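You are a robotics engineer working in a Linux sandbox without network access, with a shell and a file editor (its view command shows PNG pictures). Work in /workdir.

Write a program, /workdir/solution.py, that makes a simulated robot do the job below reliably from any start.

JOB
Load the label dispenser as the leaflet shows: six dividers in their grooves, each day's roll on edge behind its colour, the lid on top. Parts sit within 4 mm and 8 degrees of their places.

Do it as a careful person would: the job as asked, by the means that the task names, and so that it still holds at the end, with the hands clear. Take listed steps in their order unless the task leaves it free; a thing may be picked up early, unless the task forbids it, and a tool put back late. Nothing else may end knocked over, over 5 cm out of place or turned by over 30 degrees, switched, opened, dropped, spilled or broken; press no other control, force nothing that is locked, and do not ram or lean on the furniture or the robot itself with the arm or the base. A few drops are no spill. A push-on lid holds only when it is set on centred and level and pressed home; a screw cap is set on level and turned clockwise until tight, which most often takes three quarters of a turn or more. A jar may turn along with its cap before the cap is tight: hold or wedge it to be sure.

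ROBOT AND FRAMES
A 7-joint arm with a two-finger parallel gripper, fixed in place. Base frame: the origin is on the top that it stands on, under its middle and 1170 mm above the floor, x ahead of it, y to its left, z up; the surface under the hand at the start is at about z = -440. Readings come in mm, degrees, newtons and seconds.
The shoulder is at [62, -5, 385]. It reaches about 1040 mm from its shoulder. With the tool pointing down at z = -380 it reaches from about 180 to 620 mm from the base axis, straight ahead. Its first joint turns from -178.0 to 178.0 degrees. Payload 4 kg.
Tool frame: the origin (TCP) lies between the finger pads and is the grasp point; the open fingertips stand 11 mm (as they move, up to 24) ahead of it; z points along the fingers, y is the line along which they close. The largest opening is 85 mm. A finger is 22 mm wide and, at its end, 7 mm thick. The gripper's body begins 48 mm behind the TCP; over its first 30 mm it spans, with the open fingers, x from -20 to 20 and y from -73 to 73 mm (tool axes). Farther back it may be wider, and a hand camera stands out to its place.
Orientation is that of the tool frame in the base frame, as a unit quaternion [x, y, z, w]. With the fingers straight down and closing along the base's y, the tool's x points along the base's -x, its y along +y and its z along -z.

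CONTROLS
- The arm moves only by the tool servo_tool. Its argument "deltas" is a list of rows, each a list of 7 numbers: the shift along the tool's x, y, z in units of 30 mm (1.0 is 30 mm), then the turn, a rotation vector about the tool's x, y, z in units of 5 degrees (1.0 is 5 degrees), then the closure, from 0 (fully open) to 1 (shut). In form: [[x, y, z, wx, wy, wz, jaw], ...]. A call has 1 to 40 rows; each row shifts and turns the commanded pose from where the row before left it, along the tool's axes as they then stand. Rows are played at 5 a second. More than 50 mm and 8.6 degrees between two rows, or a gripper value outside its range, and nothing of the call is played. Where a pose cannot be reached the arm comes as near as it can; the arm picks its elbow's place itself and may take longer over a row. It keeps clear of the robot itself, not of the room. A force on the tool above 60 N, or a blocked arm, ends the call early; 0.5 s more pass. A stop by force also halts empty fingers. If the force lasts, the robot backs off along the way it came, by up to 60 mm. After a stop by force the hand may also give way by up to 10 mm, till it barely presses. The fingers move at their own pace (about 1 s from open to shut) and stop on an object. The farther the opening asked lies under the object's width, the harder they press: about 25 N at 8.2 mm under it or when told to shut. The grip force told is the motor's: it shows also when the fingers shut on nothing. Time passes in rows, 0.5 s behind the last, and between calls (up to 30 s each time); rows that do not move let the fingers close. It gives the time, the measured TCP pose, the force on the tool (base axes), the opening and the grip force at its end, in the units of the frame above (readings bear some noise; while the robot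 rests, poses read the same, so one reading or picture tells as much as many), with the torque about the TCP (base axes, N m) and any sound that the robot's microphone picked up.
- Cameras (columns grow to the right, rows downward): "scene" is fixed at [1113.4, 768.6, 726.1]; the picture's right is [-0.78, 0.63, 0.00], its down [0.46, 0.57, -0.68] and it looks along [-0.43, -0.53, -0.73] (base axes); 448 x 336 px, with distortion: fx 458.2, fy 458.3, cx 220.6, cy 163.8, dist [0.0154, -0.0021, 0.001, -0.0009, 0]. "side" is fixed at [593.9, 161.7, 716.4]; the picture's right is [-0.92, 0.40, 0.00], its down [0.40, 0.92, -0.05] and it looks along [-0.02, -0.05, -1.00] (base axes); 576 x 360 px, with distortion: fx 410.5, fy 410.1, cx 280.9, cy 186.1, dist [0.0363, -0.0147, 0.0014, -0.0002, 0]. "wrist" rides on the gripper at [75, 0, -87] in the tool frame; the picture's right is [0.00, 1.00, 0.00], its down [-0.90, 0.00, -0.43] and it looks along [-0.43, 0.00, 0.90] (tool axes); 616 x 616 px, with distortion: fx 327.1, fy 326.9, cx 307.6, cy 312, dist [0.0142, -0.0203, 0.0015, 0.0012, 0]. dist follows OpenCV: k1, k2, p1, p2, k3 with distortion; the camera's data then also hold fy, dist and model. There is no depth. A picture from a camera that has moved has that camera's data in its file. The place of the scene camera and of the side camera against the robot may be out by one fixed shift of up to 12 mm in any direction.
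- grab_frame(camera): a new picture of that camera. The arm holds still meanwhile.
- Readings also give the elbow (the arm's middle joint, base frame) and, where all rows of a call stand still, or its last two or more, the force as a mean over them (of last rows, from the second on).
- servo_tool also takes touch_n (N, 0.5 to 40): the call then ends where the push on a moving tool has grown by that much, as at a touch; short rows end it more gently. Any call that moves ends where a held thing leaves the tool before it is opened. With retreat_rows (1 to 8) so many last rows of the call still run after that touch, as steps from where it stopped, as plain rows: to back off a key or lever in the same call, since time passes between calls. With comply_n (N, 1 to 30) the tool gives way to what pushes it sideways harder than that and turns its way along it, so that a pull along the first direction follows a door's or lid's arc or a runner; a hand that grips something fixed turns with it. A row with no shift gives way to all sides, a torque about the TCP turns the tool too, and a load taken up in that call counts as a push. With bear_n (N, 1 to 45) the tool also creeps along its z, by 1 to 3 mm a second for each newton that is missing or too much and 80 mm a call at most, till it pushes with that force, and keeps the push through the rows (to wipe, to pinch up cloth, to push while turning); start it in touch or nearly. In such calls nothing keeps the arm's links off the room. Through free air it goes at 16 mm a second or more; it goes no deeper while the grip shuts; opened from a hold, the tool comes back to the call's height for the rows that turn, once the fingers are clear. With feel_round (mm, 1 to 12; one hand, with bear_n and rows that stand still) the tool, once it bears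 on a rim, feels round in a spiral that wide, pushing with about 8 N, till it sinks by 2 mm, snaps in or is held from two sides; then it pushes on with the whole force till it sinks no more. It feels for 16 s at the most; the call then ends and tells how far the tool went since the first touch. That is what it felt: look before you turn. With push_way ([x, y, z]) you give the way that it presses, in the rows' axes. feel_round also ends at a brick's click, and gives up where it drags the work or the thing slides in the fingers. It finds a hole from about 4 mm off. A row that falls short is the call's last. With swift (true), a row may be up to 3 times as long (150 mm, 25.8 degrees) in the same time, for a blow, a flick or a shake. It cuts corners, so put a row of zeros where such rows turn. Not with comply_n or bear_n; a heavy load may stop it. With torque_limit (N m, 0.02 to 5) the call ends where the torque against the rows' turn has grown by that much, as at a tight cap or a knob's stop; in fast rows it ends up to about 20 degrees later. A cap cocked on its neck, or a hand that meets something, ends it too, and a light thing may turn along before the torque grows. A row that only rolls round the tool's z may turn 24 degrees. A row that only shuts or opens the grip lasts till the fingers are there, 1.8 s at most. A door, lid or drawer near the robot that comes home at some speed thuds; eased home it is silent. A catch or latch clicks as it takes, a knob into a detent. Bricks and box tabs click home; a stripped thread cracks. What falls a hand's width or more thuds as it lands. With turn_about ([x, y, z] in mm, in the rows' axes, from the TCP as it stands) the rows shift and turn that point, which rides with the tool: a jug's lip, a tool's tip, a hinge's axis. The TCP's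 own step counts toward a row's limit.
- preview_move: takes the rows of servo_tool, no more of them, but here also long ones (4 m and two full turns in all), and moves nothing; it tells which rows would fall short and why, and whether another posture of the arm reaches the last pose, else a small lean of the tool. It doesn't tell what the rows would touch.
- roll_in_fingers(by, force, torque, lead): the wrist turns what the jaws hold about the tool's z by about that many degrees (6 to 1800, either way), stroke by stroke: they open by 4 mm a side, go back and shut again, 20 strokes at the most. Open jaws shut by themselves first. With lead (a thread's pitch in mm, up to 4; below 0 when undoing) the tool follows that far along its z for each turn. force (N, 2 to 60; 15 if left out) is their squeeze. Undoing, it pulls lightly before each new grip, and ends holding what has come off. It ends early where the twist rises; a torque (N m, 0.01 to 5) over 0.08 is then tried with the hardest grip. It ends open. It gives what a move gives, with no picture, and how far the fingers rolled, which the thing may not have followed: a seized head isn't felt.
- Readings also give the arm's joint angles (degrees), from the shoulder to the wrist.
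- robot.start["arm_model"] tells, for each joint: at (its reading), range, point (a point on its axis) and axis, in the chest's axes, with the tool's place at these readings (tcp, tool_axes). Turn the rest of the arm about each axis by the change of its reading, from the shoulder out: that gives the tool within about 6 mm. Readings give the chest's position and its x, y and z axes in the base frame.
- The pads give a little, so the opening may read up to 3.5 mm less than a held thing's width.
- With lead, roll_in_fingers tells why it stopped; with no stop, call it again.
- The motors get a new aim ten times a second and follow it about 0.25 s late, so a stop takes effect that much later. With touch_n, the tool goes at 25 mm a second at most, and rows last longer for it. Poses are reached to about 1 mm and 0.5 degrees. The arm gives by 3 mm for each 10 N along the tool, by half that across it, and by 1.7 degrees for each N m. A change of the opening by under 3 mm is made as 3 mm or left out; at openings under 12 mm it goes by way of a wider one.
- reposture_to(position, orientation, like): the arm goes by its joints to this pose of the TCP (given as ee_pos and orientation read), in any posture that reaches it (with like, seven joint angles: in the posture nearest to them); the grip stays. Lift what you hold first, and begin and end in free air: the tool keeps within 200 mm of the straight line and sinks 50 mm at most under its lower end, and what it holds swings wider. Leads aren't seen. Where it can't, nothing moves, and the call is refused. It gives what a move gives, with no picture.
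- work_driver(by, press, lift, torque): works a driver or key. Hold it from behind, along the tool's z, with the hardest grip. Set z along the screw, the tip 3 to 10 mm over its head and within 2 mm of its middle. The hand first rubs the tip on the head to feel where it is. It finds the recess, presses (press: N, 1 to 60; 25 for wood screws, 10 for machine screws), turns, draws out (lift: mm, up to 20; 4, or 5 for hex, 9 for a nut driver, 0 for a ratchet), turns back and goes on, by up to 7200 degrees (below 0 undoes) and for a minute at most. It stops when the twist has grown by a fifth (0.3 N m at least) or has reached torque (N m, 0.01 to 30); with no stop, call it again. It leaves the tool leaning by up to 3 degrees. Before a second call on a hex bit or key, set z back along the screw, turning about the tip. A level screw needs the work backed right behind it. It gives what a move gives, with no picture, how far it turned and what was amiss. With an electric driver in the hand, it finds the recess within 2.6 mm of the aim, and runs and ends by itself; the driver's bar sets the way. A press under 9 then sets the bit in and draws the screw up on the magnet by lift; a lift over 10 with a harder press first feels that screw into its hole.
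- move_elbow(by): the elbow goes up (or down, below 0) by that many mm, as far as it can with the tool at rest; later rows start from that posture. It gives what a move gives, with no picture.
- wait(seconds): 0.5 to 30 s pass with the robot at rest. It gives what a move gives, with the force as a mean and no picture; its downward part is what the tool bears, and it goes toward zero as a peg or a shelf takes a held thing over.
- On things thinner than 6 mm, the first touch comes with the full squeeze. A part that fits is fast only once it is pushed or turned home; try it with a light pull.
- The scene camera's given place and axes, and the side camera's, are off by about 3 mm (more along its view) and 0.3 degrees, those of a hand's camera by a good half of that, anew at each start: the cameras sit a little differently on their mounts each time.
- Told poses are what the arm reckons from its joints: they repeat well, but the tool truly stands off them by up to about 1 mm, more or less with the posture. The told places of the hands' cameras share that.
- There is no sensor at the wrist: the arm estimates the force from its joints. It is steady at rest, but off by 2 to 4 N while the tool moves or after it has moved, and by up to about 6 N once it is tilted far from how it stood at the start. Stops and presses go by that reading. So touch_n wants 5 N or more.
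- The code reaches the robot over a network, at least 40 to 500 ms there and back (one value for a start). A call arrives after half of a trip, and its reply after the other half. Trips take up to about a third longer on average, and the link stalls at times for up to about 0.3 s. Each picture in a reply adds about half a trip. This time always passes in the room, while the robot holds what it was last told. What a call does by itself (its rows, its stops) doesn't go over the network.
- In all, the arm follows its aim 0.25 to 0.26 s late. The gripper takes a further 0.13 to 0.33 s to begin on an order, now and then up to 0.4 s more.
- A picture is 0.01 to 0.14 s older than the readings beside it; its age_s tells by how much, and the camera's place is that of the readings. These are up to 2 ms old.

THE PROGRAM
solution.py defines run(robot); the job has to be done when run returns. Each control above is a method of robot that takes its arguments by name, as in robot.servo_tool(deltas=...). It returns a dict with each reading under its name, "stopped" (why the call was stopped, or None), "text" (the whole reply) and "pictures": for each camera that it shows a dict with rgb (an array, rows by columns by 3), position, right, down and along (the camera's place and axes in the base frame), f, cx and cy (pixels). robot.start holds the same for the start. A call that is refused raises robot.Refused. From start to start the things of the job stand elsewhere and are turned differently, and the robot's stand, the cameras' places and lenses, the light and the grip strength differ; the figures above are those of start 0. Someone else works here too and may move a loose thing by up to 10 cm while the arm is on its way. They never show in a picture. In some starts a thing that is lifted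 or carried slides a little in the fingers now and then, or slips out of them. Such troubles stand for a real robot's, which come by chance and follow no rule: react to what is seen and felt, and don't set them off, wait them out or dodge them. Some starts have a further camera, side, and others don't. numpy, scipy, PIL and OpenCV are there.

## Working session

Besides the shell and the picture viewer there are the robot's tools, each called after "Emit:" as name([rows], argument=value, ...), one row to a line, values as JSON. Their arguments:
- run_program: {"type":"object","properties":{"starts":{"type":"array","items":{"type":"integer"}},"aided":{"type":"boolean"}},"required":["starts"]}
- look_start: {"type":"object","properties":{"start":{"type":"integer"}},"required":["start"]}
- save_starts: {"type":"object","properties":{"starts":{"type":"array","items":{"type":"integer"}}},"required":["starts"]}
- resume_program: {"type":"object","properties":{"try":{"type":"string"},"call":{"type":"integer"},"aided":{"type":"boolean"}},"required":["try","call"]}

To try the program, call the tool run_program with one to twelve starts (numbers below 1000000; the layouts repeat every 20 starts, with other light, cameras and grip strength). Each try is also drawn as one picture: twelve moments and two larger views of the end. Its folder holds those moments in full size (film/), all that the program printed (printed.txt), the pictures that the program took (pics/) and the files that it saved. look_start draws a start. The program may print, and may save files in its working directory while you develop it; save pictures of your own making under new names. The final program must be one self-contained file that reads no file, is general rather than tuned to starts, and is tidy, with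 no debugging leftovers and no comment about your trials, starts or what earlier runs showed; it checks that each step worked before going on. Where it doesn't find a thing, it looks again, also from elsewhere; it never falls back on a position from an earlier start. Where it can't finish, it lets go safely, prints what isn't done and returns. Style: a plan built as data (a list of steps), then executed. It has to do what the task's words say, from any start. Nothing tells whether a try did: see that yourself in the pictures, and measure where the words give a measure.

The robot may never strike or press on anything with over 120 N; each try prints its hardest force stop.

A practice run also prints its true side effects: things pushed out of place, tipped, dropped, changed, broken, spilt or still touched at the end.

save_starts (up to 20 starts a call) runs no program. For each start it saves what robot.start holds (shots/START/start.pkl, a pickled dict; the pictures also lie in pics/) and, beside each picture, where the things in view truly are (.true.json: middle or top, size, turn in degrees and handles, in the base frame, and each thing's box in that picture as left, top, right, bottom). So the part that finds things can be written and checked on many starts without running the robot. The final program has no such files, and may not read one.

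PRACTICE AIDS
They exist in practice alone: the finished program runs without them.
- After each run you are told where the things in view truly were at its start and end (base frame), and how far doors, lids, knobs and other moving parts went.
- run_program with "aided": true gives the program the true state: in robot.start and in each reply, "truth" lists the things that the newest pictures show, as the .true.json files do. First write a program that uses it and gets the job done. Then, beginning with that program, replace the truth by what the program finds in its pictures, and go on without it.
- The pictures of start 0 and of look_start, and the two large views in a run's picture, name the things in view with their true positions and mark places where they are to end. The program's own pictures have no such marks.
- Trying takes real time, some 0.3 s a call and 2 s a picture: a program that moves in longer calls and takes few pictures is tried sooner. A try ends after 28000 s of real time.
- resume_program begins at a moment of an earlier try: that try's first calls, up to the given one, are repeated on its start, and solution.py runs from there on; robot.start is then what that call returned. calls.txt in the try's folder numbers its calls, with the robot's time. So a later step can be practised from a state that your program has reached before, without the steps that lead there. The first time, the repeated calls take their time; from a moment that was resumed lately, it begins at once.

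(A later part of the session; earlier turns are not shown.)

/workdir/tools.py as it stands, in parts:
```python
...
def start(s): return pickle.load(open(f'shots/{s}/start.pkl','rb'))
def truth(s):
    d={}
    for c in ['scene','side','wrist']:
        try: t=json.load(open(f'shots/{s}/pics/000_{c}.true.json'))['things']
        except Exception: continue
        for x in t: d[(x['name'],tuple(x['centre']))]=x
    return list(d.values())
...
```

View /workdir/v/a.png

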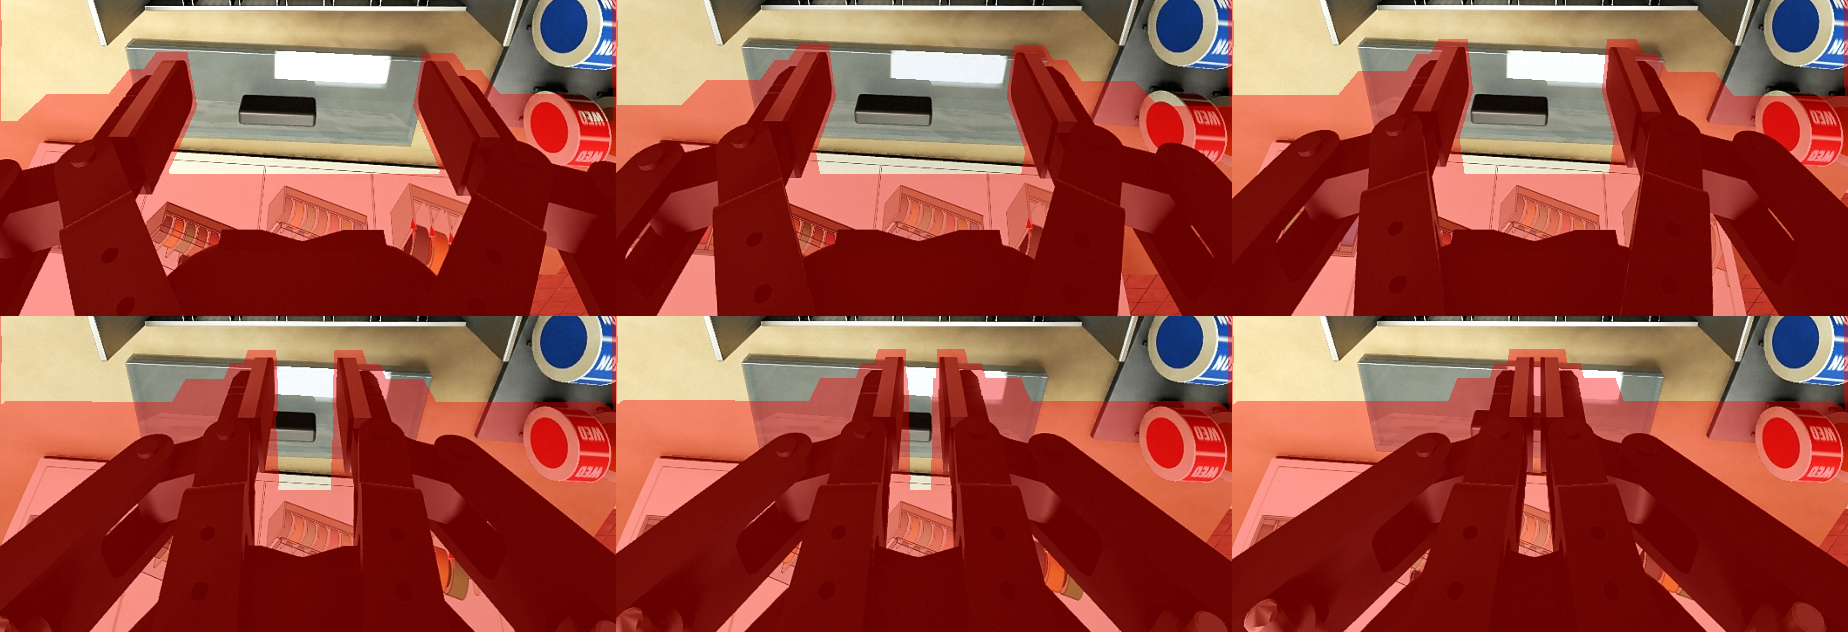

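```bash
cd /workdir && ls -la && ls src runs && cat src/a_base.py src/b_shapes.py
```

```text
total 72
drwxr-xr-x  8 agent agent 4096 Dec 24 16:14 .
drwxr-xr-x 22 root  root  4096 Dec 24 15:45 ..
-rw-r--r--  1 agent agent  874 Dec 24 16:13 dv.py
-rw-r--r--  1 agent agent 1126 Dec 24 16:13 fing.py
-rw-r--r--  1 agent agent 4887 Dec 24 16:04 geo.py
-rw-r--r--  1 agent agent 2009 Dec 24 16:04 geo2.py
-rw-r--r--  1 agent agent  995 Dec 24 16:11 mot.py
drwxr-xr-x  2 agent agent 4096 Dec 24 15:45 pics
-rw-r--r--  1 agent agent 1282 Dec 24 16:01 reach.py
drwxr-xr-x  5 agent agent 4096 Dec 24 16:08 runs
drwxr-xr-x 22 agent agent 4096 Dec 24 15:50 shots
-rw-r--r--  1 agent agent 2350 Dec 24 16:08 solution.py
drwxr-xr-x  2 agent agent 4096 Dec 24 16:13 src
drwxr-xr-x  3 agent agent 4096 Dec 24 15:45 start0
-rw-r--r--  1 agent agent 1257 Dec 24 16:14 t1.py
-rw-r--r--  1 agent agent 2541 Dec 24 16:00 tools.py
drwxr-xr-x  2 agent agent 4096 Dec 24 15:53 v
runs:
002_start7
003_start7
004_start4

src:
a_base.py
b_shapes.py
c_view.py
"""Loads the day label dispenser: six dividers, seven rolls, the lid.

Lengths are in mm and angles in degrees. A pose is a 4 x 4 matrix. Every part is found by
matching a model of its edges to the pictures, and is looked at again before it is taken,
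while it is held, and after it has been let go.
"""
import itertools
from dataclasses import dataclass, field

import cv2
import numpy as np
from scipy.spatial.transform import Rotation

X, Y, Z = np.eye(3)

# The dispenser. Its x runs from Monday to Sunday, its y from the colour strip to the back.
PITCH, FLOOR, RIM, END_TOP = 32.0, 5.0, 22.6, 70.0
DIVIDER_WIDTH, DIVIDER_HEIGHT = 75.0, 60.0
ROLL_RADIUS, ROLL_WIDTH, CORE_RADIUS = 27.5, 25.0, 19.0
LID_SKIRT, LID_TOP, HANDLE_TOP = 10.0, 13.5, 36.0
PLATE = 6.0
DAY_COLOURS = {
    "Monday": (30, 85, 200), "Tuesday": (235, 205, 25), "Wednesday": (205, 30, 40),
    "Thursday": (135, 80, 45), "Friday": (35, 150, 65), "Saturday": (240, 135, 30),
    "Sunday": (35, 33, 35),
}
DAYS = list(DAY_COLOURS)


class Trouble(Exception):
    """A step went wrong in a way that another attempt may put right."""


# ---------------------------------------------------------------------------- poses

def unit(vector):
    return vector / np.linalg.norm(vector, axis=-1, keepdims=True)


def wrap(angle, period=360.0):
    return (angle + period / 2) % period - period / 2


def bearing(vector):
    return float(np.degrees(np.arctan2(vector[1], vector[0])))


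def level(yaw):
    return np.array([np.cos(np.radians(yaw)), np.sin(np.radians(yaw)), 0.0])


def pose_of(position=(0, 0, 0), turn=(0, 0, 0)):
    """A pose from a position and a rotation vector or matrix."""
    pose = np.eye(4)
    turn = np.asarray(turn, float)
    pose[:3, :3] = turn if turn.ndim == 2 else Rotation.from_rotvec(turn, degrees=True).as_matrix()
    pose[:3, 3] = position
    return pose


def turn_of(pose):
    return Rotation.from_matrix(pose[:3, :3]).as_rotvec(degrees=True)


def inverse(pose):
    return pose_of(-pose[:3, :3].T @ pose[:3, 3], pose[:3, :3].T)


def apply(pose, points):
    return np.asarray(points, float) @ pose[:3, :3].T + pose[:3, 3]


def shifted(pose, by):
    return pose_of(by) @ pose


def turned(pose, turn, pivot):
    return pose_of(pivot, turn) @ pose_of(-np.asarray(pivot)) @ pose


def apart(one, other):
    """The distance and the angle between two poses."""
    between = inverse(one) @ other
    return np.linalg.norm(between[:3, 3]), np.linalg.norm(turn_of(between))


# ---------------------------------------------------------------------------- models

@dataclass
class Shape:
    """Points on a thing's edges, and convex solids that hide what lies behind them."""
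    points: np.ndarray
    tangents: np.ndarray
    weights: np.ndarray
    solids: list
    radius: float = field(init=False)

    def __post_init__(self):
        self.radius = float(np.linalg.norm(self.points, axis=1).max())


def make_shape(edges, solids, spacing=3.0):
    """edges holds (start, end, weight)."""
    points, tangents, weights = [], [], []
    for start, end, weight in edges:
        start, run = np.asarray(start, float), np.subtract(end, start)
        count = max(1, round(np.linalg.norm(run) / spacing))
        points += [start + run * (k + 0.5) / count for k in range(count)]
        tangents += [unit(run)] * count
        weights += [weight] * count
    return Shape(np.array(points), np.array(tangents), np.array(weights, float), solids)


def block(corner, opposite, margin=0.3):
    return np.eye(3), np.minimum(corner, opposite) + margin, np.maximum(corner, opposite) - margin


def chain(points, weight=1.0):
    return [(a, b, weight) for a, b in zip(points, points[1:])]


def rectangle(x, y, half_x, half_y, z, weight=1.0):
    corners = [(-1, -1), (1, -1), (1, 1), (-1, 1), (-1, -1)]
    return chain([(x + i * half_x, y + j * half_y, z) for i, j in corners], weight)


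def circle(x, radius, weight=1.0):
    return chain([(x, *(radius * level(a))[:2]) for a in np.linspace(0, 360, 49)], weight)


def dispenser_shape():
    edges, solids = [], [block((-111, -41.5, 0), (111, 41.5, FLOOR))]
    for side in (-1, 1):
        edges += [((side * x, -40, END_TOP), (side * x, 40, END_TOP), 2) for x in (111, 113.6)]
        edges += [((-111, side * y, RIM), (111, side * y, RIM), 1) for y in (38.4, 41.5)]
        edges += [((side * 112.3, y, RIM), (side * 112.3, y, END_TOP), 0.5) for y in (-42, 42)]
        edges += [((side * 111, -30, FLOOR), (side * 111, 30, FLOOR), 0.5)]
        solids += [block((side * 111, -41.8, 0), (side * 113.6, 41.8, END_TOP)),
                   block((-111, side * 38.4, 0), (111, side * 41.5, RIM))]
        for x in PITCH * np.arange(-3, 4):
            edges += [((x - 10, side * y, 8.2), (x + 10, side * y, 8.2), 0.5) for y in (15.1, 17.9)]
            edges += [((x + dx, side * 15.1, 8.2), (x + dx, side * 17.9, 8.2), 3) for dx in (-10.8, 10.8)]
        for x, dx in itertools.product(PITCH * np.arange(-2.5, 3), (-3.2, 3.2)):
            edges += [((x + dx, side * 32.8, RIM), (x + dx, side * 38.2, RIM), 1)]
    return make_shape(edges, solids)


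def divider_shape():
    """Its x is its normal and its origin its middle."""
    y, z, corner = DIVIDER_WIDTH / 2 - 0.2, DIVIDER_HEIGHT / 2 - 0.2, 5.0
    outline = []
    for quarter, (i, j) in enumerate([(1, 1), (-1, 1), (-1, -1), (1, -1)]):
        outline += [(i * (y - corner), j * (z - corner)) + corner * level(90 * quarter + a)[:2] for a in (0, 45, 90)]
    edges = [edge for x in (-1.5, 1.5) for edge in chain([(x, *p) for p in outline + outline[:1]])]
    normals = np.array([X, Y, Z, unit(Y + Z), unit(Y - Z)])
    half = np.array([1.5, y, z] + [(y + z - 2 * corner) / np.sqrt(2) + corner] * 2) - 0.25
    return make_shape(edges, [(normals, -half, half)], 2.5)


def roll_shape():
    """Its x is its axis and its origin its middle."""
    edges = []
    for side in (-1, 1):
        edges += circle(side * 12.5, ROLL_RADIUS, 0.6) + circle(side * 11.0, ROLL_RADIUS + 0.2)
        edges += circle(side * 12.9, CORE_RADIUS, 1.5)
    normals = np.array([X] + [(0, *level(a)[:2]) for a in np.arange(0, 180, 15)])
    half = np.array([ROLL_WIDTH / 2 - 0.2] + [ROLL_RADIUS - 0.4] * 12)
    return make_shape(edges, [(normals, -half, half)], 4.0)


def lid_shape():
    """Its x is its length and its origin the middle of its lower rim."""
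    edges = rectangle(0, 0, 118.3, 45.7, LID_TOP) + rectangle(0, 0, 118.5, 46, 0, 0.4)
    edges += rectangle(0, 0, 29.5, 6.2, HANDLE_TOP - 0.8) + rectangle(0, 0, 29.5, 7, LID_TOP + 1.2)
    return make_shape(edges, [block((-118.3, -45.7, 0), (118.3, 45.7, LID_TOP)),
                              block((-29.5, -6.2, 0), (29.5, 6.2, HANDLE_TOP - 0.8))], 4.0)


def fingertip(opening):
    """How far the fingertips stand ahead of the TCP."""
    return 24.2 - 57 * (1 - np.sqrt(1 - (opening / 114 - 0.087) ** 2))


def hand_solids(opening):
    tip, gap = fingertip(opening), opening / 2
    solids = [block((-39, -42, -170), (39, 42, -58))]
    for side in (-1, 1):
        solids += [block((-12.5, side * (gap - 1.5), tip + 1.5), (12.5, side * (gap + 10), tip - 39)),
                   block((-14, side * gap, tip - 8), (12, side * (gap + 15), tip - 39)),
                   block((-21, side * (gap - 4), tip - 31), (21, side * (gap + 22), -100)),
                   block((-16, side * gap, tip - 35), (16, side * 85, -100))]
    return solids


DISPENSER, DIVIDER, ROLL, LID = dispenser_shape(), divider_shape(), roll_shape(), lid_shape()
```

```bash
cd /workdir && cat src/c_view.py dv.py tools.py solution.py
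```

```text
# ---------------------------------------------------------------------------- pictures

WRIST_MOUNT = pose_of((75, 0, -86.8), np.array([[0, -0.90259, -0.43051], [1, 0, 0], [0, -0.43051, 0.90259]]))


class View:
    """A picture with its camera. A wrist view also knows where the hand is in it."""

    def __init__(self, picture, mount=None, opening=85.0):
        axes = np.array([picture["right"], picture["down"], picture["along"]], float).T
        self.pose = pose_of(picture["position"], Rotation.from_matrix(axes).as_matrix())
        self.rgb = np.asarray(picture["rgb"], np.float32)[..., :3].copy()
        self.focal = np.array([picture["f"], picture.get("fy", picture["f"])], float)
        self.centre = np.array([picture["cx"], picture["cy"]], float)
        self.lens = np.array(picture.get("dist", np.zeros(5)), float)
        self.tool, self.hand = None, []
        if mount is not None:
            self.tool = self.pose @ inverse(WRIST_MOUNT)
            self.pose = self.tool @ mount
            self.hand = [(self.tool, hand_solids(opening))]
        self.eye = self.pose[:3, 3]

    def project(self, points):
        """The pixels of points, and whether each lies in the picture."""
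        local = (points - self.eye) @ self.pose[:3, :3]
        depth = np.maximum(local[..., 2], 1.0)
        x, y = np.clip(local[..., 0] / depth, -1.4, 1.4), np.clip(local[..., 1] / depth, -1.4, 1.4)
        k1, k2, p1, p2, k3 = self.lens
        r2 = x * x + y * y
        gain = 1 + r2 * (k1 + r2 * (k2 + r2 * k3))
        pixels = np.stack([x * gain + 2 * p1 * x * y + p2 * (r2 + 2 * x * x),
                           y * gain + 2 * p2 * x * y + p1 * (r2 + 2 * y * y)], -1) * self.focal + self.centre
        inside = (pixels > 3) & (pixels < np.array(self.rgb.shape[1::-1]) - 4)
        return pixels, inside.all(-1) & (local[..., 2] > 20)

    def sample(self, pixels, image=None):
        grid = pixels.reshape(len(pixels), -1, 2).astype(np.float32)
        image = self.rgb if image is None else image
        values = cv2.remap(image, grid, None, cv2.INTER_LINEAR, borderMode=cv2.BORDER_REPLICATE)
        return values.reshape(pixels.shape[:-1] + image.shape[2:])

    def sees(self, points, bodies=()):
        """Which points lie in the picture, behind neither the hand nor a (pose, solids) body."""
        seen = self.project(points)[1]
        for pose, solids in [*bodies, *self.hand]:
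            back = inverse(pose)
            local, eye = apply(back, points), apply(back, self.eye)
            for normals, low, high in solids:
                start = local @ normals.T
                run = normals @ eye - start + 1e-9
                a, b = (low - start) / run, (high - start) / run
                enter, leave = np.minimum(a, b).max(1), np.maximum(a, b).min(1)
                seen &= ~((enter < leave) & (leave > 0) & (enter < 1))
        return seen


# ---------------------------------------------------------------------------- fitting a model

STEP = 0.5


@dataclass
class Fit:
    pose: np.ndarray
    support: float = 0.0
    count: int = 0


class EdgeScan:
    """How strong the picture's edges are along the normal through each visible model point."""

    def __init__(self, shape, pose, views, others, reach):
        points, tangents = apply(pose, shape.points), shape.tangents @ pose[:3, :3].T
        self.offsets = np.arange(-reach, reach + STEP / 2, STEP)
        across = np.arange(-reach - STEP, reach + 1.5 * STEP, STEP)
        nudges = [apply(pose @ pose_of(0.1 * d[:3], 0.1 * d[3:]), shape.points) for d in np.eye(6)]
        strengths, slopes, weights = [np.zeros((0, len(self.offsets)))], [np.zeros((0, 6))], [np.zeros(0)]
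        for view in views:
            pixels = view.project(points)[0]
            along = view.project(points + tangents)[0] - pixels
            length = np.linalg.norm(along, axis=1) + 1e-9
            keep = view.sees(points, [(pose, shape.solids), *others])
            keep &= length * np.linalg.norm(points - view.eye, axis=1) > 0.12 * view.focal[0]
            if not keep.any():
                continue
            pixels, along = pixels[keep], along[keep] / length[keep, None]
            normal = along[:, ::-1] * (1, -1)
            grid = pixels[:, None] + across[:, None] * normal[:, None]
            profile = sum(view.sample(grid + t * along[:, None]) for t in (-1.5, -0.5, 0.5, 1.5)) / 4
            change = np.linalg.norm(profile[:, 2:] - profile[:, :-2], axis=2)
            strengths.append(change / (40 + profile[:, 1:-1].mean(2)))
            slopes.append(np.stack([((view.project(n[keep])[0] - pixels) * normal).sum(1) / 0.1 for n in nudges], 1))
            weights.append(shape.weights[keep])
        self.strength, self.slope, self.weight = map(np.concatenate, (strengths, slopes, weights))
        self.count = len(self.weight)

    def peaks(self):
        """The places of the strength's local maxima, and how much each counts (0 to 1)."""
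        left, middle, right = self.strength[:, :-2], self.strength[:, 1:-1], self.strength[:, 2:]
        is_peak = (middle >= left) & (middle > right)
        place = self.offsets[1:-1] + STEP * is_peak * (right - left) / (2 * (2 * middle - left - right) + 1e-9)
        return place, is_peak * middle ** 2 / (middle ** 2 + 0.12 ** 2)

    def search(self, spread):
        """The change of pose, within about twice the spread, that puts most points on edges."""
        random = np.random.default_rng(0)
        stride = max(1, self.count // 350)
        slope, weight = self.slope[::stride], self.weight[::stride]
        place, worth = (a[::stride] for a in self.peaks())
        rows = np.arange(len(slope))
        best = np.zeros((1, 6))
        for scale, width, keep in ((1.0, 2.5, 24), (0.35, 1.5, 10), (0.12, 0.9, 1)):
            near = np.exp(-0.5 * ((self.offsets[:, None] - self.offsets[1:-1]) / width) ** 2)
            score = np.pad((worth[:, None] * near).max(2), ((0, 0), (1, 1)))
            trials = np.vstack([best, best[random.integers(len(best), size=2500)]
                                + scale * spread * random.standard_normal((2500, 6))])
            columns = np.rint((trials @ slope.T - self.offsets[0]) / STEP).astype(int) + 1
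            total = score[rows, np.clip(columns, 0, score.shape[1] - 1)] @ weight / weight.sum()
            total -= 0.004 * ((trials / (spread + 1e-9)) ** 2).sum(1)
            best = trials[np.argsort(-total)[:keep]]
        return best[0]


def fit(shape, guess, views, spread, others=()):
    """Fits a shape to views. spread: how far off each of the guess's own six axes may be."""
    spread = np.asarray(spread, float)
    scan = EdgeScan(shape, guess, views, others, 2)
    if scan.count < 12:
        return Fit(guess)
    reach = np.clip(np.ceil(2.5 * np.percentile(np.linalg.norm(scan.slope * spread, axis=1), 80)), 4, 40)
    change = EdgeScan(shape, guess, views, others, reach).search(spread)
    stiffness = 1 / (spread + 1e-4) ** 2
    for width in (2.0, 1.3, 0.9, 0.7):
        scan = EdgeScan(shape, guess @ pose_of(change[:3], change[3:]), views, others, 5)
        if scan.count < 12:
            return Fit(guess)
        place, worth = scan.peaks()
        step = np.zeros(6)
        for _ in range(5):
            miss = place - (scan.slope @ step)[:, None]
            vote = worth * np.exp(-0.5 * (miss / width) ** 2)
            share = vote / (vote.sum(1, keepdims=True) + 0.15) * scan.weight[:, None] * 0.3
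            normal = scan.slope.T @ (scan.slope * share.sum(1, keepdims=True)) + np.diag(stiffness)
            step += np.linalg.solve(normal, scan.slope.T @ (share * miss).sum(1) - stiffness * (change + step))
        change = change + step
    on_edge = (worth * (np.abs(miss) < 1.1)).max(1)
    return Fit(guess @ pose_of(change[:3], change[3:]), on_edge @ scan.weight / scan.weight.sum(), scan.count)


def calibrate_wrist(pictures):
    """Where the wrist camera truly sits on the tool, from the outline of the open hand."""
    outline = [((11, 43, 8.05), (11, 48.4, 8.05), 2), ((-11, 42.7, 6), (-11, 42.7, -24), 1),
               ((6, 42.5, 11), (-5.4, 42.5, 11), 1), ((11, 48.7, 7), (11, 48.7, 1), 1),
               ((15, 32, -45.15), (15, 17.5, -62.4), 0.3), ((15, 7.4, -50.75), (15, 13.8, -50.75), 1),
               ((15, 0.4, -52.5), (15, 6.7, -50.85), 1), ((15, 14.15, -51), (15, 14.15, -52.8), 1)]
    to_camera = inverse(WRIST_MOUNT)
    shape = make_shape([(apply(to_camera, np.multiply(a, (1, side, 1))), apply(to_camera, np.multiply(b, (1, side, 1))), w)
                        for a, b, w in outline for side in (-1, 1)], [], 1.0)
    views = [View({**picture, "position": np.zeros(3), "right": X, "down": Y, "along": Z}) for picture in pictures]
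    found = fit(shape, np.eye(4), views, (1.3, 1.3, 1.3, 0.12, 0.12, 0.12))
    return WRIST_MOUNT @ inverse(found.pose) if found.support > 0.4 else WRIST_MOUNT


import glob,pickle,json,numpy as np,cv2
from PIL import Image
from tools import montage,start,truth,crop
for f in sorted(glob.glob('src/[a-y]_*.py')): exec(compile(open(f).read(),f,'exec'))
def draw(view,items,k=2,others=(),gamma=1):
    im=cv2.resize((255*(view.rgb/255)**gamma).astype(np.uint8),None,fx=k,fy=k,interpolation=cv2.INTER_CUBIC)
    for it in items:
        sh,pose=it[:2]; col=it[2] if len(it)>2 else (255,0,255)
        P=apply(pose,sh.points); ok=view.sees(P,[(pose,sh.solids),*others])
        for u in view.project(P)[0][ok]: cv2.circle(im,tuple(np.round((u+.5)*k-.5).astype(int)),1,col,-1)
    return im
def label(im,t):
    im=np.ascontiguousarray(im); cv2.putText(im,t,(4,16),0,.55,(0,0,0),3); cv2.putText(im,t,(4,16),0,.55,(0,255,255),1); return im
def p6(T): return np.r_[T[:3,3],turn_of(T)].round(2)
np.set_printoptions(suppress=True,linewidth=200)
import pickle, json, numpy as np, cv2
from PIL import Image
def montage(ims, cols, out, scale=1.0):
    ims=[cv2.resize(i,None,fx=scale,fy=scale,interpolation=cv2.INTER_AREA if scale<1 else cv2.INTER_CUBIC) for i in ims]
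    h=max(i.shape[0] for i in ims); w=max(i.shape[1] for i in ims)
    rows=(len(ims)+cols-1)//cols
    M=np.zeros((rows*h,cols*w,3),np.uint8)
    for k,i in enumerate(ims):
        M[k//cols*h:k//cols*h+i.shape[0], k%cols*w:k%cols*w+i.shape[1]]=i
    Image.fromarray(M).save(out)
def start(s): return pickle.load(open(f'shots/{s}/start.pkl','rb'))
def truth(s):
    d={}
    for c in ['scene','side','wrist']:
        try: t=json.load(open(f'shots/{s}/pics/000_{c}.true.json'))['things']
        except Exception: continue
        for x in t: d[(x['name'],tuple(x['centre']))]=x
    return list(d.values())
from scipy.spatial.transform import Rotation as Rot
class Cam:
    def __init__(s,p):
        s.rgb=p['rgb']; s.pos=np.array(p['position'],float)
        R=np.array([p['right'],p['down'],p['along']],float); u,_,vt=np.linalg.svd(R); s.R=u@vt
        s.f=np.array([p['f'],p.get('fy',p['f'])]); s.c=np.array([p['cx'],p['cy']]); s.d=np.array(p.get('dist',[0]*5))
    def project(s,P):
        q=(np.asarray(P,float)-s.pos)@s.R.T; x=q[...,0]/q[...,2]; y=q[...,1]/q[...,2]; r=x*x+y*y
        k1,k2,p1,p2,k3=s.d; g=1+r*(k1+r*(k2+r*k3))
        return np.stack([x*g+2*p1*x*y+p2*(r+2*x*x),y*g+p1*(r+2*y*y)+2*p2*x*y],-1)*s.f+s.c
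    def ray(s,uv):
        K=np.array([[s.f[0],0,s.c[0]],[0,s.f[1],s.c[1]],[0,0,1]])
        n=cv2.undistortPoints(np.array(uv,float).reshape(-1,1,2),K,s.d)[:,0]
        return np.c_[n,np.ones(len(n))]@s.R
    def plane(s,uv,z):
        r=s.ray(uv); return s.pos+r*((z-s.pos[2])/r[:,2])[:,None]
def Rz(a): return Rot.from_euler('z',a,degrees=True).as_matrix()
def rect(cam,o,yaw,z,xr,yr,k):
    X,Y=np.meshgrid(np.arange(xr[0],xr[1],1/k),np.arange(yr[0],yr[1],1/k))
    P=np.stack([X,Y,np.full_like(X,z)],-1)@Rz(yaw).T+o
    uv=cam.project(P).astype(np.float32)
    im=cv2.remap(cam.rgb,uv[...,0],uv[...,1],cv2.INTER_CUBIC)
    for x in range(int(np.ceil(xr[0]/10))*10,xr[1],10):
        u=int((x-xr[0])*k); cv2.line(im,(u,0),(u,8),(255,0,0),1); cv2.putText(im,str(x),(u-10,22),0,.4,(255,0,0),1)
    for y in range(int(np.ceil(yr[0]/10))*10,yr[1],10):
        v=int((y-yr[0])*k); cv2.line(im,(0,v),(8,v),(255,0,0),1); cv2.putText(im,str(y),(10,v+4),0,.4,(255,0,0),1)
    return im
def crop(im,x0,y0,x1,y1,k):
    return cv2.resize(im[y0:y1,x0:x1],None,fx=k,fy=k,interpolation=cv2.INTER_CUBIC)
import numpy as np, pickle, time
from scipy.spatial.transform import Rotation as Rot
def pose(r): return np.array(r['ee_pos'],float), Rot.from_quat(r['orientation']).as_matrix()
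def rows_to(p0,R0,p1,R1,jaw,step=40,turn=7):
    rv=Rot.from_matrix(R0.T@R1).as_rotvec()
    n=int(max(1,np.ceil(np.linalg.norm(p1-p0)/step),np.ceil(np.degrees(np.linalg.norm(rv))/turn)))
    out=[];R=R0
    for i in range(n):
        out.append([*(R.T@(p1-p0)/n/30),*(np.degrees(rv)/n/5),jaw]); R=R@Rot.from_rotvec(rv/n).as_matrix()
    return [[float(x) for x in r] for r in out]
def down(yaw,tilt=0):
    return Rot.from_euler('z',yaw,degrees=True).as_matrix()@Rot.from_euler('y',180-tilt,degrees=True).as_matrix()
def run(robot):
    S={'r':robot.start}; shots=[]
    T={t['name']:t for t in robot.start['truth']}
    def go(p,R,jaw=0):
        p0,R0=pose(S['r']); rows=rows_to(p0,R0,np.array(p,float),R,jaw)
        for i in range(0,len(rows),40):
            S['r']=robot.servo_tool(deltas=rows[i:i+40])
        print(np.round(p,1),S['r']['ee_pos'],S['r']['joint angles'],S['r']['stopped'],[l for l in S['r']['text'].split('\n') if 'reach' in l])
    def shot(tag):
        r=robot.grab_frame(camera='wrist'); r['state']=S['r']; r['tag']=tag; shots.append(r)
    d=np.array(T['label dispenser']['centre']); yaw=T['label dispenser']['yaw']; print(d,yaw)
    go([520,100,0],down(-90))
    go([520,60,-150],down(-180,-20)); shot('over')
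    go([560,-150,-150],down(-180,-20)); shot('over')
    go([520,280,-150],down(-180,-20)); shot('over')
    go([d[0]+20,d[1],-250],down(yaw-270,0)); shot('view')
    go([d[0]-20,d[1],-350],down(yaw-270,-10)); shot('view')
    for ax,s,n in [(1,.3,8),(1,-.3,8),(0,.3,5),(2,-1,4),(5,.2,4)]:
        for k in range(n):
            row=[0]*7; row[ax]=s/30 if ax<3 else s/5
            S['r']=robot.servo_tool(deltas=[row]); shot((ax,s))
    for k in range(6):
        go([d[0]-20,d[1]+(30 if k%2 else -30),-350],down(yaw-270,-10)); shot('jump')
        S['r']=robot.wait(seconds=1); shot('wait')
    go([d[0],d[1],-250],down(yaw-270,-10))
    go([d[0],d[1],-290],down(yaw-180,0)); shot('view')
    go([d[0],d[1],-290],down(yaw-270,0)); shot('view')
    go([d[0],d[1],-290],down(yaw-360,0)); shot('view')
    for dz in (-300,-310,-320,-330,-340):
        go([700,-50,dz],down(yaw-270,-10))
    pickle.dump(shots,open('shots.pkl','wb'))
```

View /workdir/start0/pics/000_scene.png

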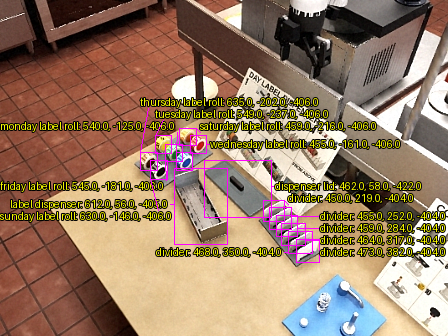

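View /workdir/start0/pics/000_wrist.png

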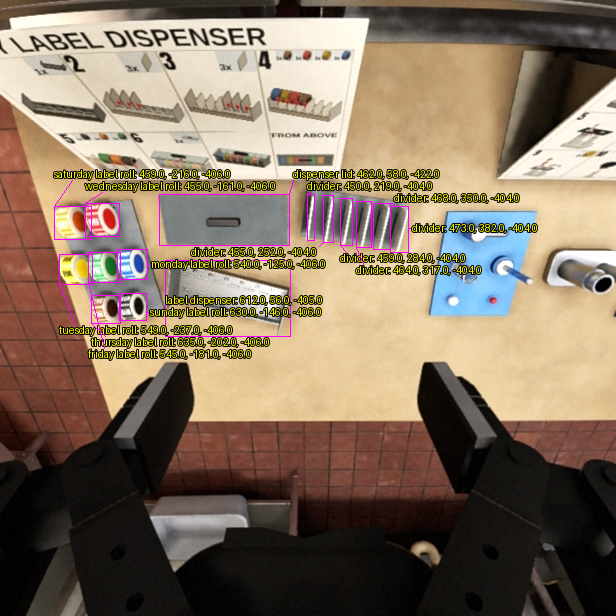

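```bash
cd /workdir && cat > t2.py <<'E'
from dv import *
for s in (0,7):
    for t in truth(s): print({k:v for k,v in t.items() if k!='box'})
    print()
S=start(0); print(S.keys()); print(S['arm_model']); print(S['text'][:1500])
E
python t2.py; cat runs/004_start4/calls.txt | head -20; cat reach.py
```

```text
{'name': 'label dispenser', 'centre': [612.0, 56.0, -405.0], 'size': [229.0, 84.0, 70.0], 'yaw': 75.0, 'tilt': 0, 'foot_top_z': [-440.0, -370.0]}
{'name': 'divider', 'centre': [450.0, 219.0, -404.0], 'size': [3.0, 75.0, 60.0], 'yaw': 82.0, 'tilt': 0, 'foot_top_z': [-434.0, -374.0]}
{'name': 'divider', 'centre': [455.0, 252.0, -404.0], 'size': [3.0, 75.0, 60.0], 'yaw': 82.0, 'tilt': 0, 'foot_top_z': [-434.0, -374.0]}
{'name': 'divider', 'centre': [459.0, 284.0, -404.0], 'size': [3.0, 75.0, 60.0], 'yaw': 82.0, 'tilt': 0, 'foot_top_z': [-434.0, -374.0]}
{'name': 'divider', 'centre': [464.0, 317.0, -404.0], 'size': [3.0, 75.0, 60.0], 'yaw': 82.0, 'tilt': 0, 'foot_top_z': [-434.0, -374.0]}
{'name': 'divider', 'centre': [468.0, 350.0, -404.0], 'size': [3.0, 75.0, 60.0], 'yaw': 82.0, 'tilt': 0, 'foot_top_z': [-434.0, -374.0]}
{'name': 'divider', 'centre': [473.0, 382.0, -404.0], 'size': [3.0, 75.0, 60.0], 'yaw': 82.0, 'tilt': 0, 'foot_top_z': [-434.0, -374.0]}
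{'name': 'monday label roll', 'centre': [540.0, -125.0, -406.0], 'size': [55.0, 55.0, 25.0], 'yaw': 5.0, 'tilt': 90, 'foot_top_z': [-434.0, -379.0]}
{'name': 'tuesday label roll', 'centre': [549.0, -237.0, -406.0], 'size': [55.0, 55.0, 25.0], 'yaw': 5.0, 'tilt': 90, 'foot_top_z': [-434.0, -379.0]}
{'name': 'wednesday label roll', 'centre': [455.0, -161.0, -406.0], 'size': [55.0, 55.0, 25.0], 'yaw': 5.0, 'tilt': 90, 'foot_top_z': [-434.0, -379.0]}
{'name': 'thursday label roll', 'centre': [635.0, -202.0, -406.0], 'size': [55.0, 55.0, 25.0], 'yaw': 5.0, 'tilt': 90, 'foot_top_z': [-434.0, -379.0]}
{'name': 'friday label roll', 'centre': [545.0, -181.0, -406.0], 'size': [55.0, 55.0, 25.0], 'yaw': 5.0, 'tilt': 90, 'foot_top_z': [-434.0, -379.0]}
{'name': 'saturday label roll', 'centre': [459.0, -216.0, -406.0], 'size': [55.0, 55.0, 25.0], 'yaw': 5.0, 'tilt': 90, 'foot_top_z': [-434.0, -379.0]}
{'name': 'sunday label roll', 'centre': [630.0, -146.0, -406.0], 'size': [55.0, 55.0, 25.0], 'yaw': 5.0, 'tilt': 90, 'foot_top_z': [-434.0, -379.0]}
{'name': 'dispenser lid', 'centre': [462.0, 58.0, -422.0], 'size': [237.0, 92.0, 36.0], 'yaw': 89.0, 'tilt': 0, 'foot_top_z': [-440.0, -404.0]}

{'name': 'label dispenser', 'centre': [260.0, -195.0, 35.0], 'size': [229.0, 84.0, 70.0], 'yaw': -87.0, 'tilt': 0, 'foot_top_z': [0.0, 70.0]}
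{'name': 'divider', 'centre': [252.0, -393.0, 36.0], 'size': [3.0, 75.0, 60.0], 'yaw': -107.0, 'tilt': 0, 'foot_top_z': [6.0, 66.0]}
{'name': 'divider', 'centre': [242.0, -424.0, 36.0], 'size': [3.0, 75.0, 60.0], 'yaw': -107.0, 'tilt': 0, 'foot_top_z': [6.0, 66.0]}
{'name': 'divider', 'centre': [232.0, -456.0, 36.0], 'size': [3.0, 75.0, 60.0], 'yaw': -107.0, 'tilt': 0, 'foot_top_z': [6.0, 66.0]}
{'name': 'divider', 'centre': [223.0, -487.0, 36.0], 'size': [3.0, 75.0, 60.0], 'yaw': -107.0, 'tilt': 0, 'foot_top_z': [6.0, 66.0]}
{'name': 'divider', 'centre': [213.0, -519.0, 36.0], 'size': [3.0, 75.0, 60.0], 'yaw': -107.0, 'tilt': 0, 'foot_top_z': [6.0, 66.0]}
{'name': 'divider', 'centre': [203.0, -551.0, 36.0], 'size': [3.0, 75.0, 60.0], 'yaw': -107.0, 'tilt': 0, 'foot_top_z': [6.0, 66.0]}
{'name': 'monday label roll', 'centre': [298.0, -9.0, 34.0], 'size': [55.0, 55.0, 25.0], 'yaw': 177.0, 'tilt': 90, 'foot_top_z': [6.0, 61.0]}
{'name': 'tuesday label roll', 'centre': [303.0, 103.0, 34.0], 'size': [55.0, 55.0, 25.0], 'yaw': 177.0, 'tilt': 90, 'foot_top_z': [6.0, 61.0]}
{'name': 'wednesday label roll', 'centre': [387.0, 15.0, 34.0], 'size': [55.0, 55.0, 25.0], 'yaw': 177.0, 'tilt': 90, 'foot_top_z': [6.0, 61.0]}
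{'name': 'thursday label roll', 'centre': [214.0, 79.0, 34.0], 'size': [55.0, 55.0, 25.0], 'yaw': 177.0, 'tilt': 90, 'foot_top_z': [6.0, 61.0]}
{'name': 'friday label roll', 'centre': [300.0, 47.0, 34.0], 'size': [55.0, 55.0, 25.0], 'yaw': 177.0, 'tilt': 90, 'foot_top_z': [6.0, 61.0]}
{'name': 'saturday label roll', 'centre': [390.0, 71.0, 34.0], 'size': [55.0, 55.0, 25.0], 'yaw': 177.0, 'tilt': 90, 'foot_top_z': [6.0, 61.0]}
{'name': 'sunday label roll', 'centre': [211.0, 23.0, 34.0], 'size': [55.0, 55.0, 25.0], 'yaw': 177.0, 'tilt': 90, 'foot_top_z': [6.0, 61.0]}
{'name': 'dispenser lid', 'centre': [389.0, -210.0, 18.0], 'size': [237.0, 92.0, 36.0], 'yaw': -90.0, 'tilt': 0, 'foot_top_z': [0.0, 36.0]}
{'name': 'leaflet', 'centre': [562.0, -225.0, 133.0], 'size': [420.0, 193.0, 265.0], 'yaw': -92.0, 'tilt': 0, 'foot_top_z': [0.0, 265.0]}

dict_keys(['stopped', 'text', 'time_s', 'ee_pos', 'orientation', 'wrist_force', 'moment', 'gripper_width', 'finger_force', 'joint angles', 'elbow', 'chest position', 'chest axes', 'pictures', 'arm_model'])
{'at': [20.82, 41.43, -13.18, 110.5, 17.67, 29.91, 133.88], 'range': [[-175.0, 175.0], [-126.0, 126.0], [-175.0, 175.0], [2.0, 145.0], [-175.0, 175.0], [-117.0, 117.0], [-175.0, 175.0]], 'point': [[60.0, 0.0, -128.3], [61.9, -5.0, 0.0], [194.3, 38.5, 157.8], [321.2, 93.4, 316.5], [390.2, 173.9, 136.9], [426.8, 212.2, 45.2], [427.0, 212.4, -122.2]], 'axis': [[0.0, 0.0, 1.0], [-0.3555, 0.9347, 0.0], [-0.6184, -0.2352, -0.7498], [-0.5059, 0.8493, 0.1508], [-0.3467, -0.3603, 0.866], [-0.7218, 0.6921, -0.001], [-0.0018, -0.0004, 1.0]], 'slides': [False, False, False, False, False, False, False], 'tcp': [427.2, 212.5, -264.3], 'tool_axes': [[-1.0, -0.0015, -0.0018], [-0.0015, 1.0, 0.0004], [0.0018, 0.0004, -1.0]]}
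time_s: 0.0
ee_pos: [427.2, 212.6, 120.6]
orientation: [-0.001, 1.0, 0.0, 0.001]
wrist_force: [0.0, 0.0, 0.0]
moment: [0.0, 0.0, 0.0]
gripper_width: 85.1
finger_force: 0.1
joint angles: [20.8, 41.4, -13.2, 110.5, 17.7, 29.9, 133.9]
elbow: [321.1, 93.1, 700.9]
chest position: [0.1, -0.1, 384.7]
chest axes: [[1.0, -0.0002, 0.0], [0.0002, 1.0, 0.0], [0.0, 0.0, 1.0]]
1 3.2 s servo_tool
2 6.5 s servo_tool
3 6.6 s grab_frame
4 8.6 s servo_tool
5 8.6 s grab_frame
6 12.2 s servo_tool
7 12.2 s grab_frame
8 14.8 s servo_tool
9 14.8 s grab_frame
10 16.8 s servo_tool
11 16.9 s grab_frame
12 17.6 s servo_tool
13 17.7 s grab_frame
14 18.5 s servo_tool
15 18.6 s grab_frame
16 19.4 s servo_tool
17 19.4 s grab_frame
18 20.2 s servo_tool
19 20.3 s grab_frame
20 21.2 s servo_tool
from tools import *
for i in range(20):
    s=start(i); t=truth(i); m=s['arm_model']; ch=np.array(s['chest position'])
    P=np.array(m['point'])+ch; tcp=np.array(m['tcp'])+ch
    if i==0: print(np.linalg.norm(P[3]-P[1]),np.linalg.norm(P[5]-P[3]),np.linalg.norm(tcp-P[5]))
    sh=np.array([60,0,385.])
    def best(p,yaw,maxt=35):
        n=np.array([np.cos(np.radians(yaw)),np.sin(np.radians(yaw)),0]); e=np.array([-n[1],n[0],0])
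        ts=np.arange(-maxt,maxt+1); w=p+309.5*(np.cos(np.radians(ts))[:,None]*[0,0,1]+np.sin(np.radians(ts))[:,None]*e)
        d=np.linalg.norm(w-sh,axis=1); ok=(d<705)&(d>275)
        k=np.argmin(np.where(ok,abs(ts),1000+np.maximum(d-705,275-d)))
        return f'{d[k]:.0f}@{ts[k]}'
    D=[x for x in t if x['name']=='label dispenser'][0]; c=np.array(D['centre']); h=c[2]-35; a=Rz(D['yaw'])[:,0]
    print(i,'rack',[best(np.array([*x['centre'][:2],h+72]),x['yaw']) for x in t if x['name']=='divider'],'groove',[best(c+a*u+[0,0,34],D['yaw']) for u in (-80,80)],
      'bay',[best(c+a*u,D['yaw']) for u in (-96,96)],'\n      rolls',[best(np.array([*x['centre'][:2],h+36]),x['yaw']+90) for x in t if 'roll' in x['name']],
      'lid',[best(np.array([*x['centre'][:2],h+35]),x['yaw']+90) for x in t if 'lid' in x['name']],best(c+[0,0,60],D['yaw']+90))
```

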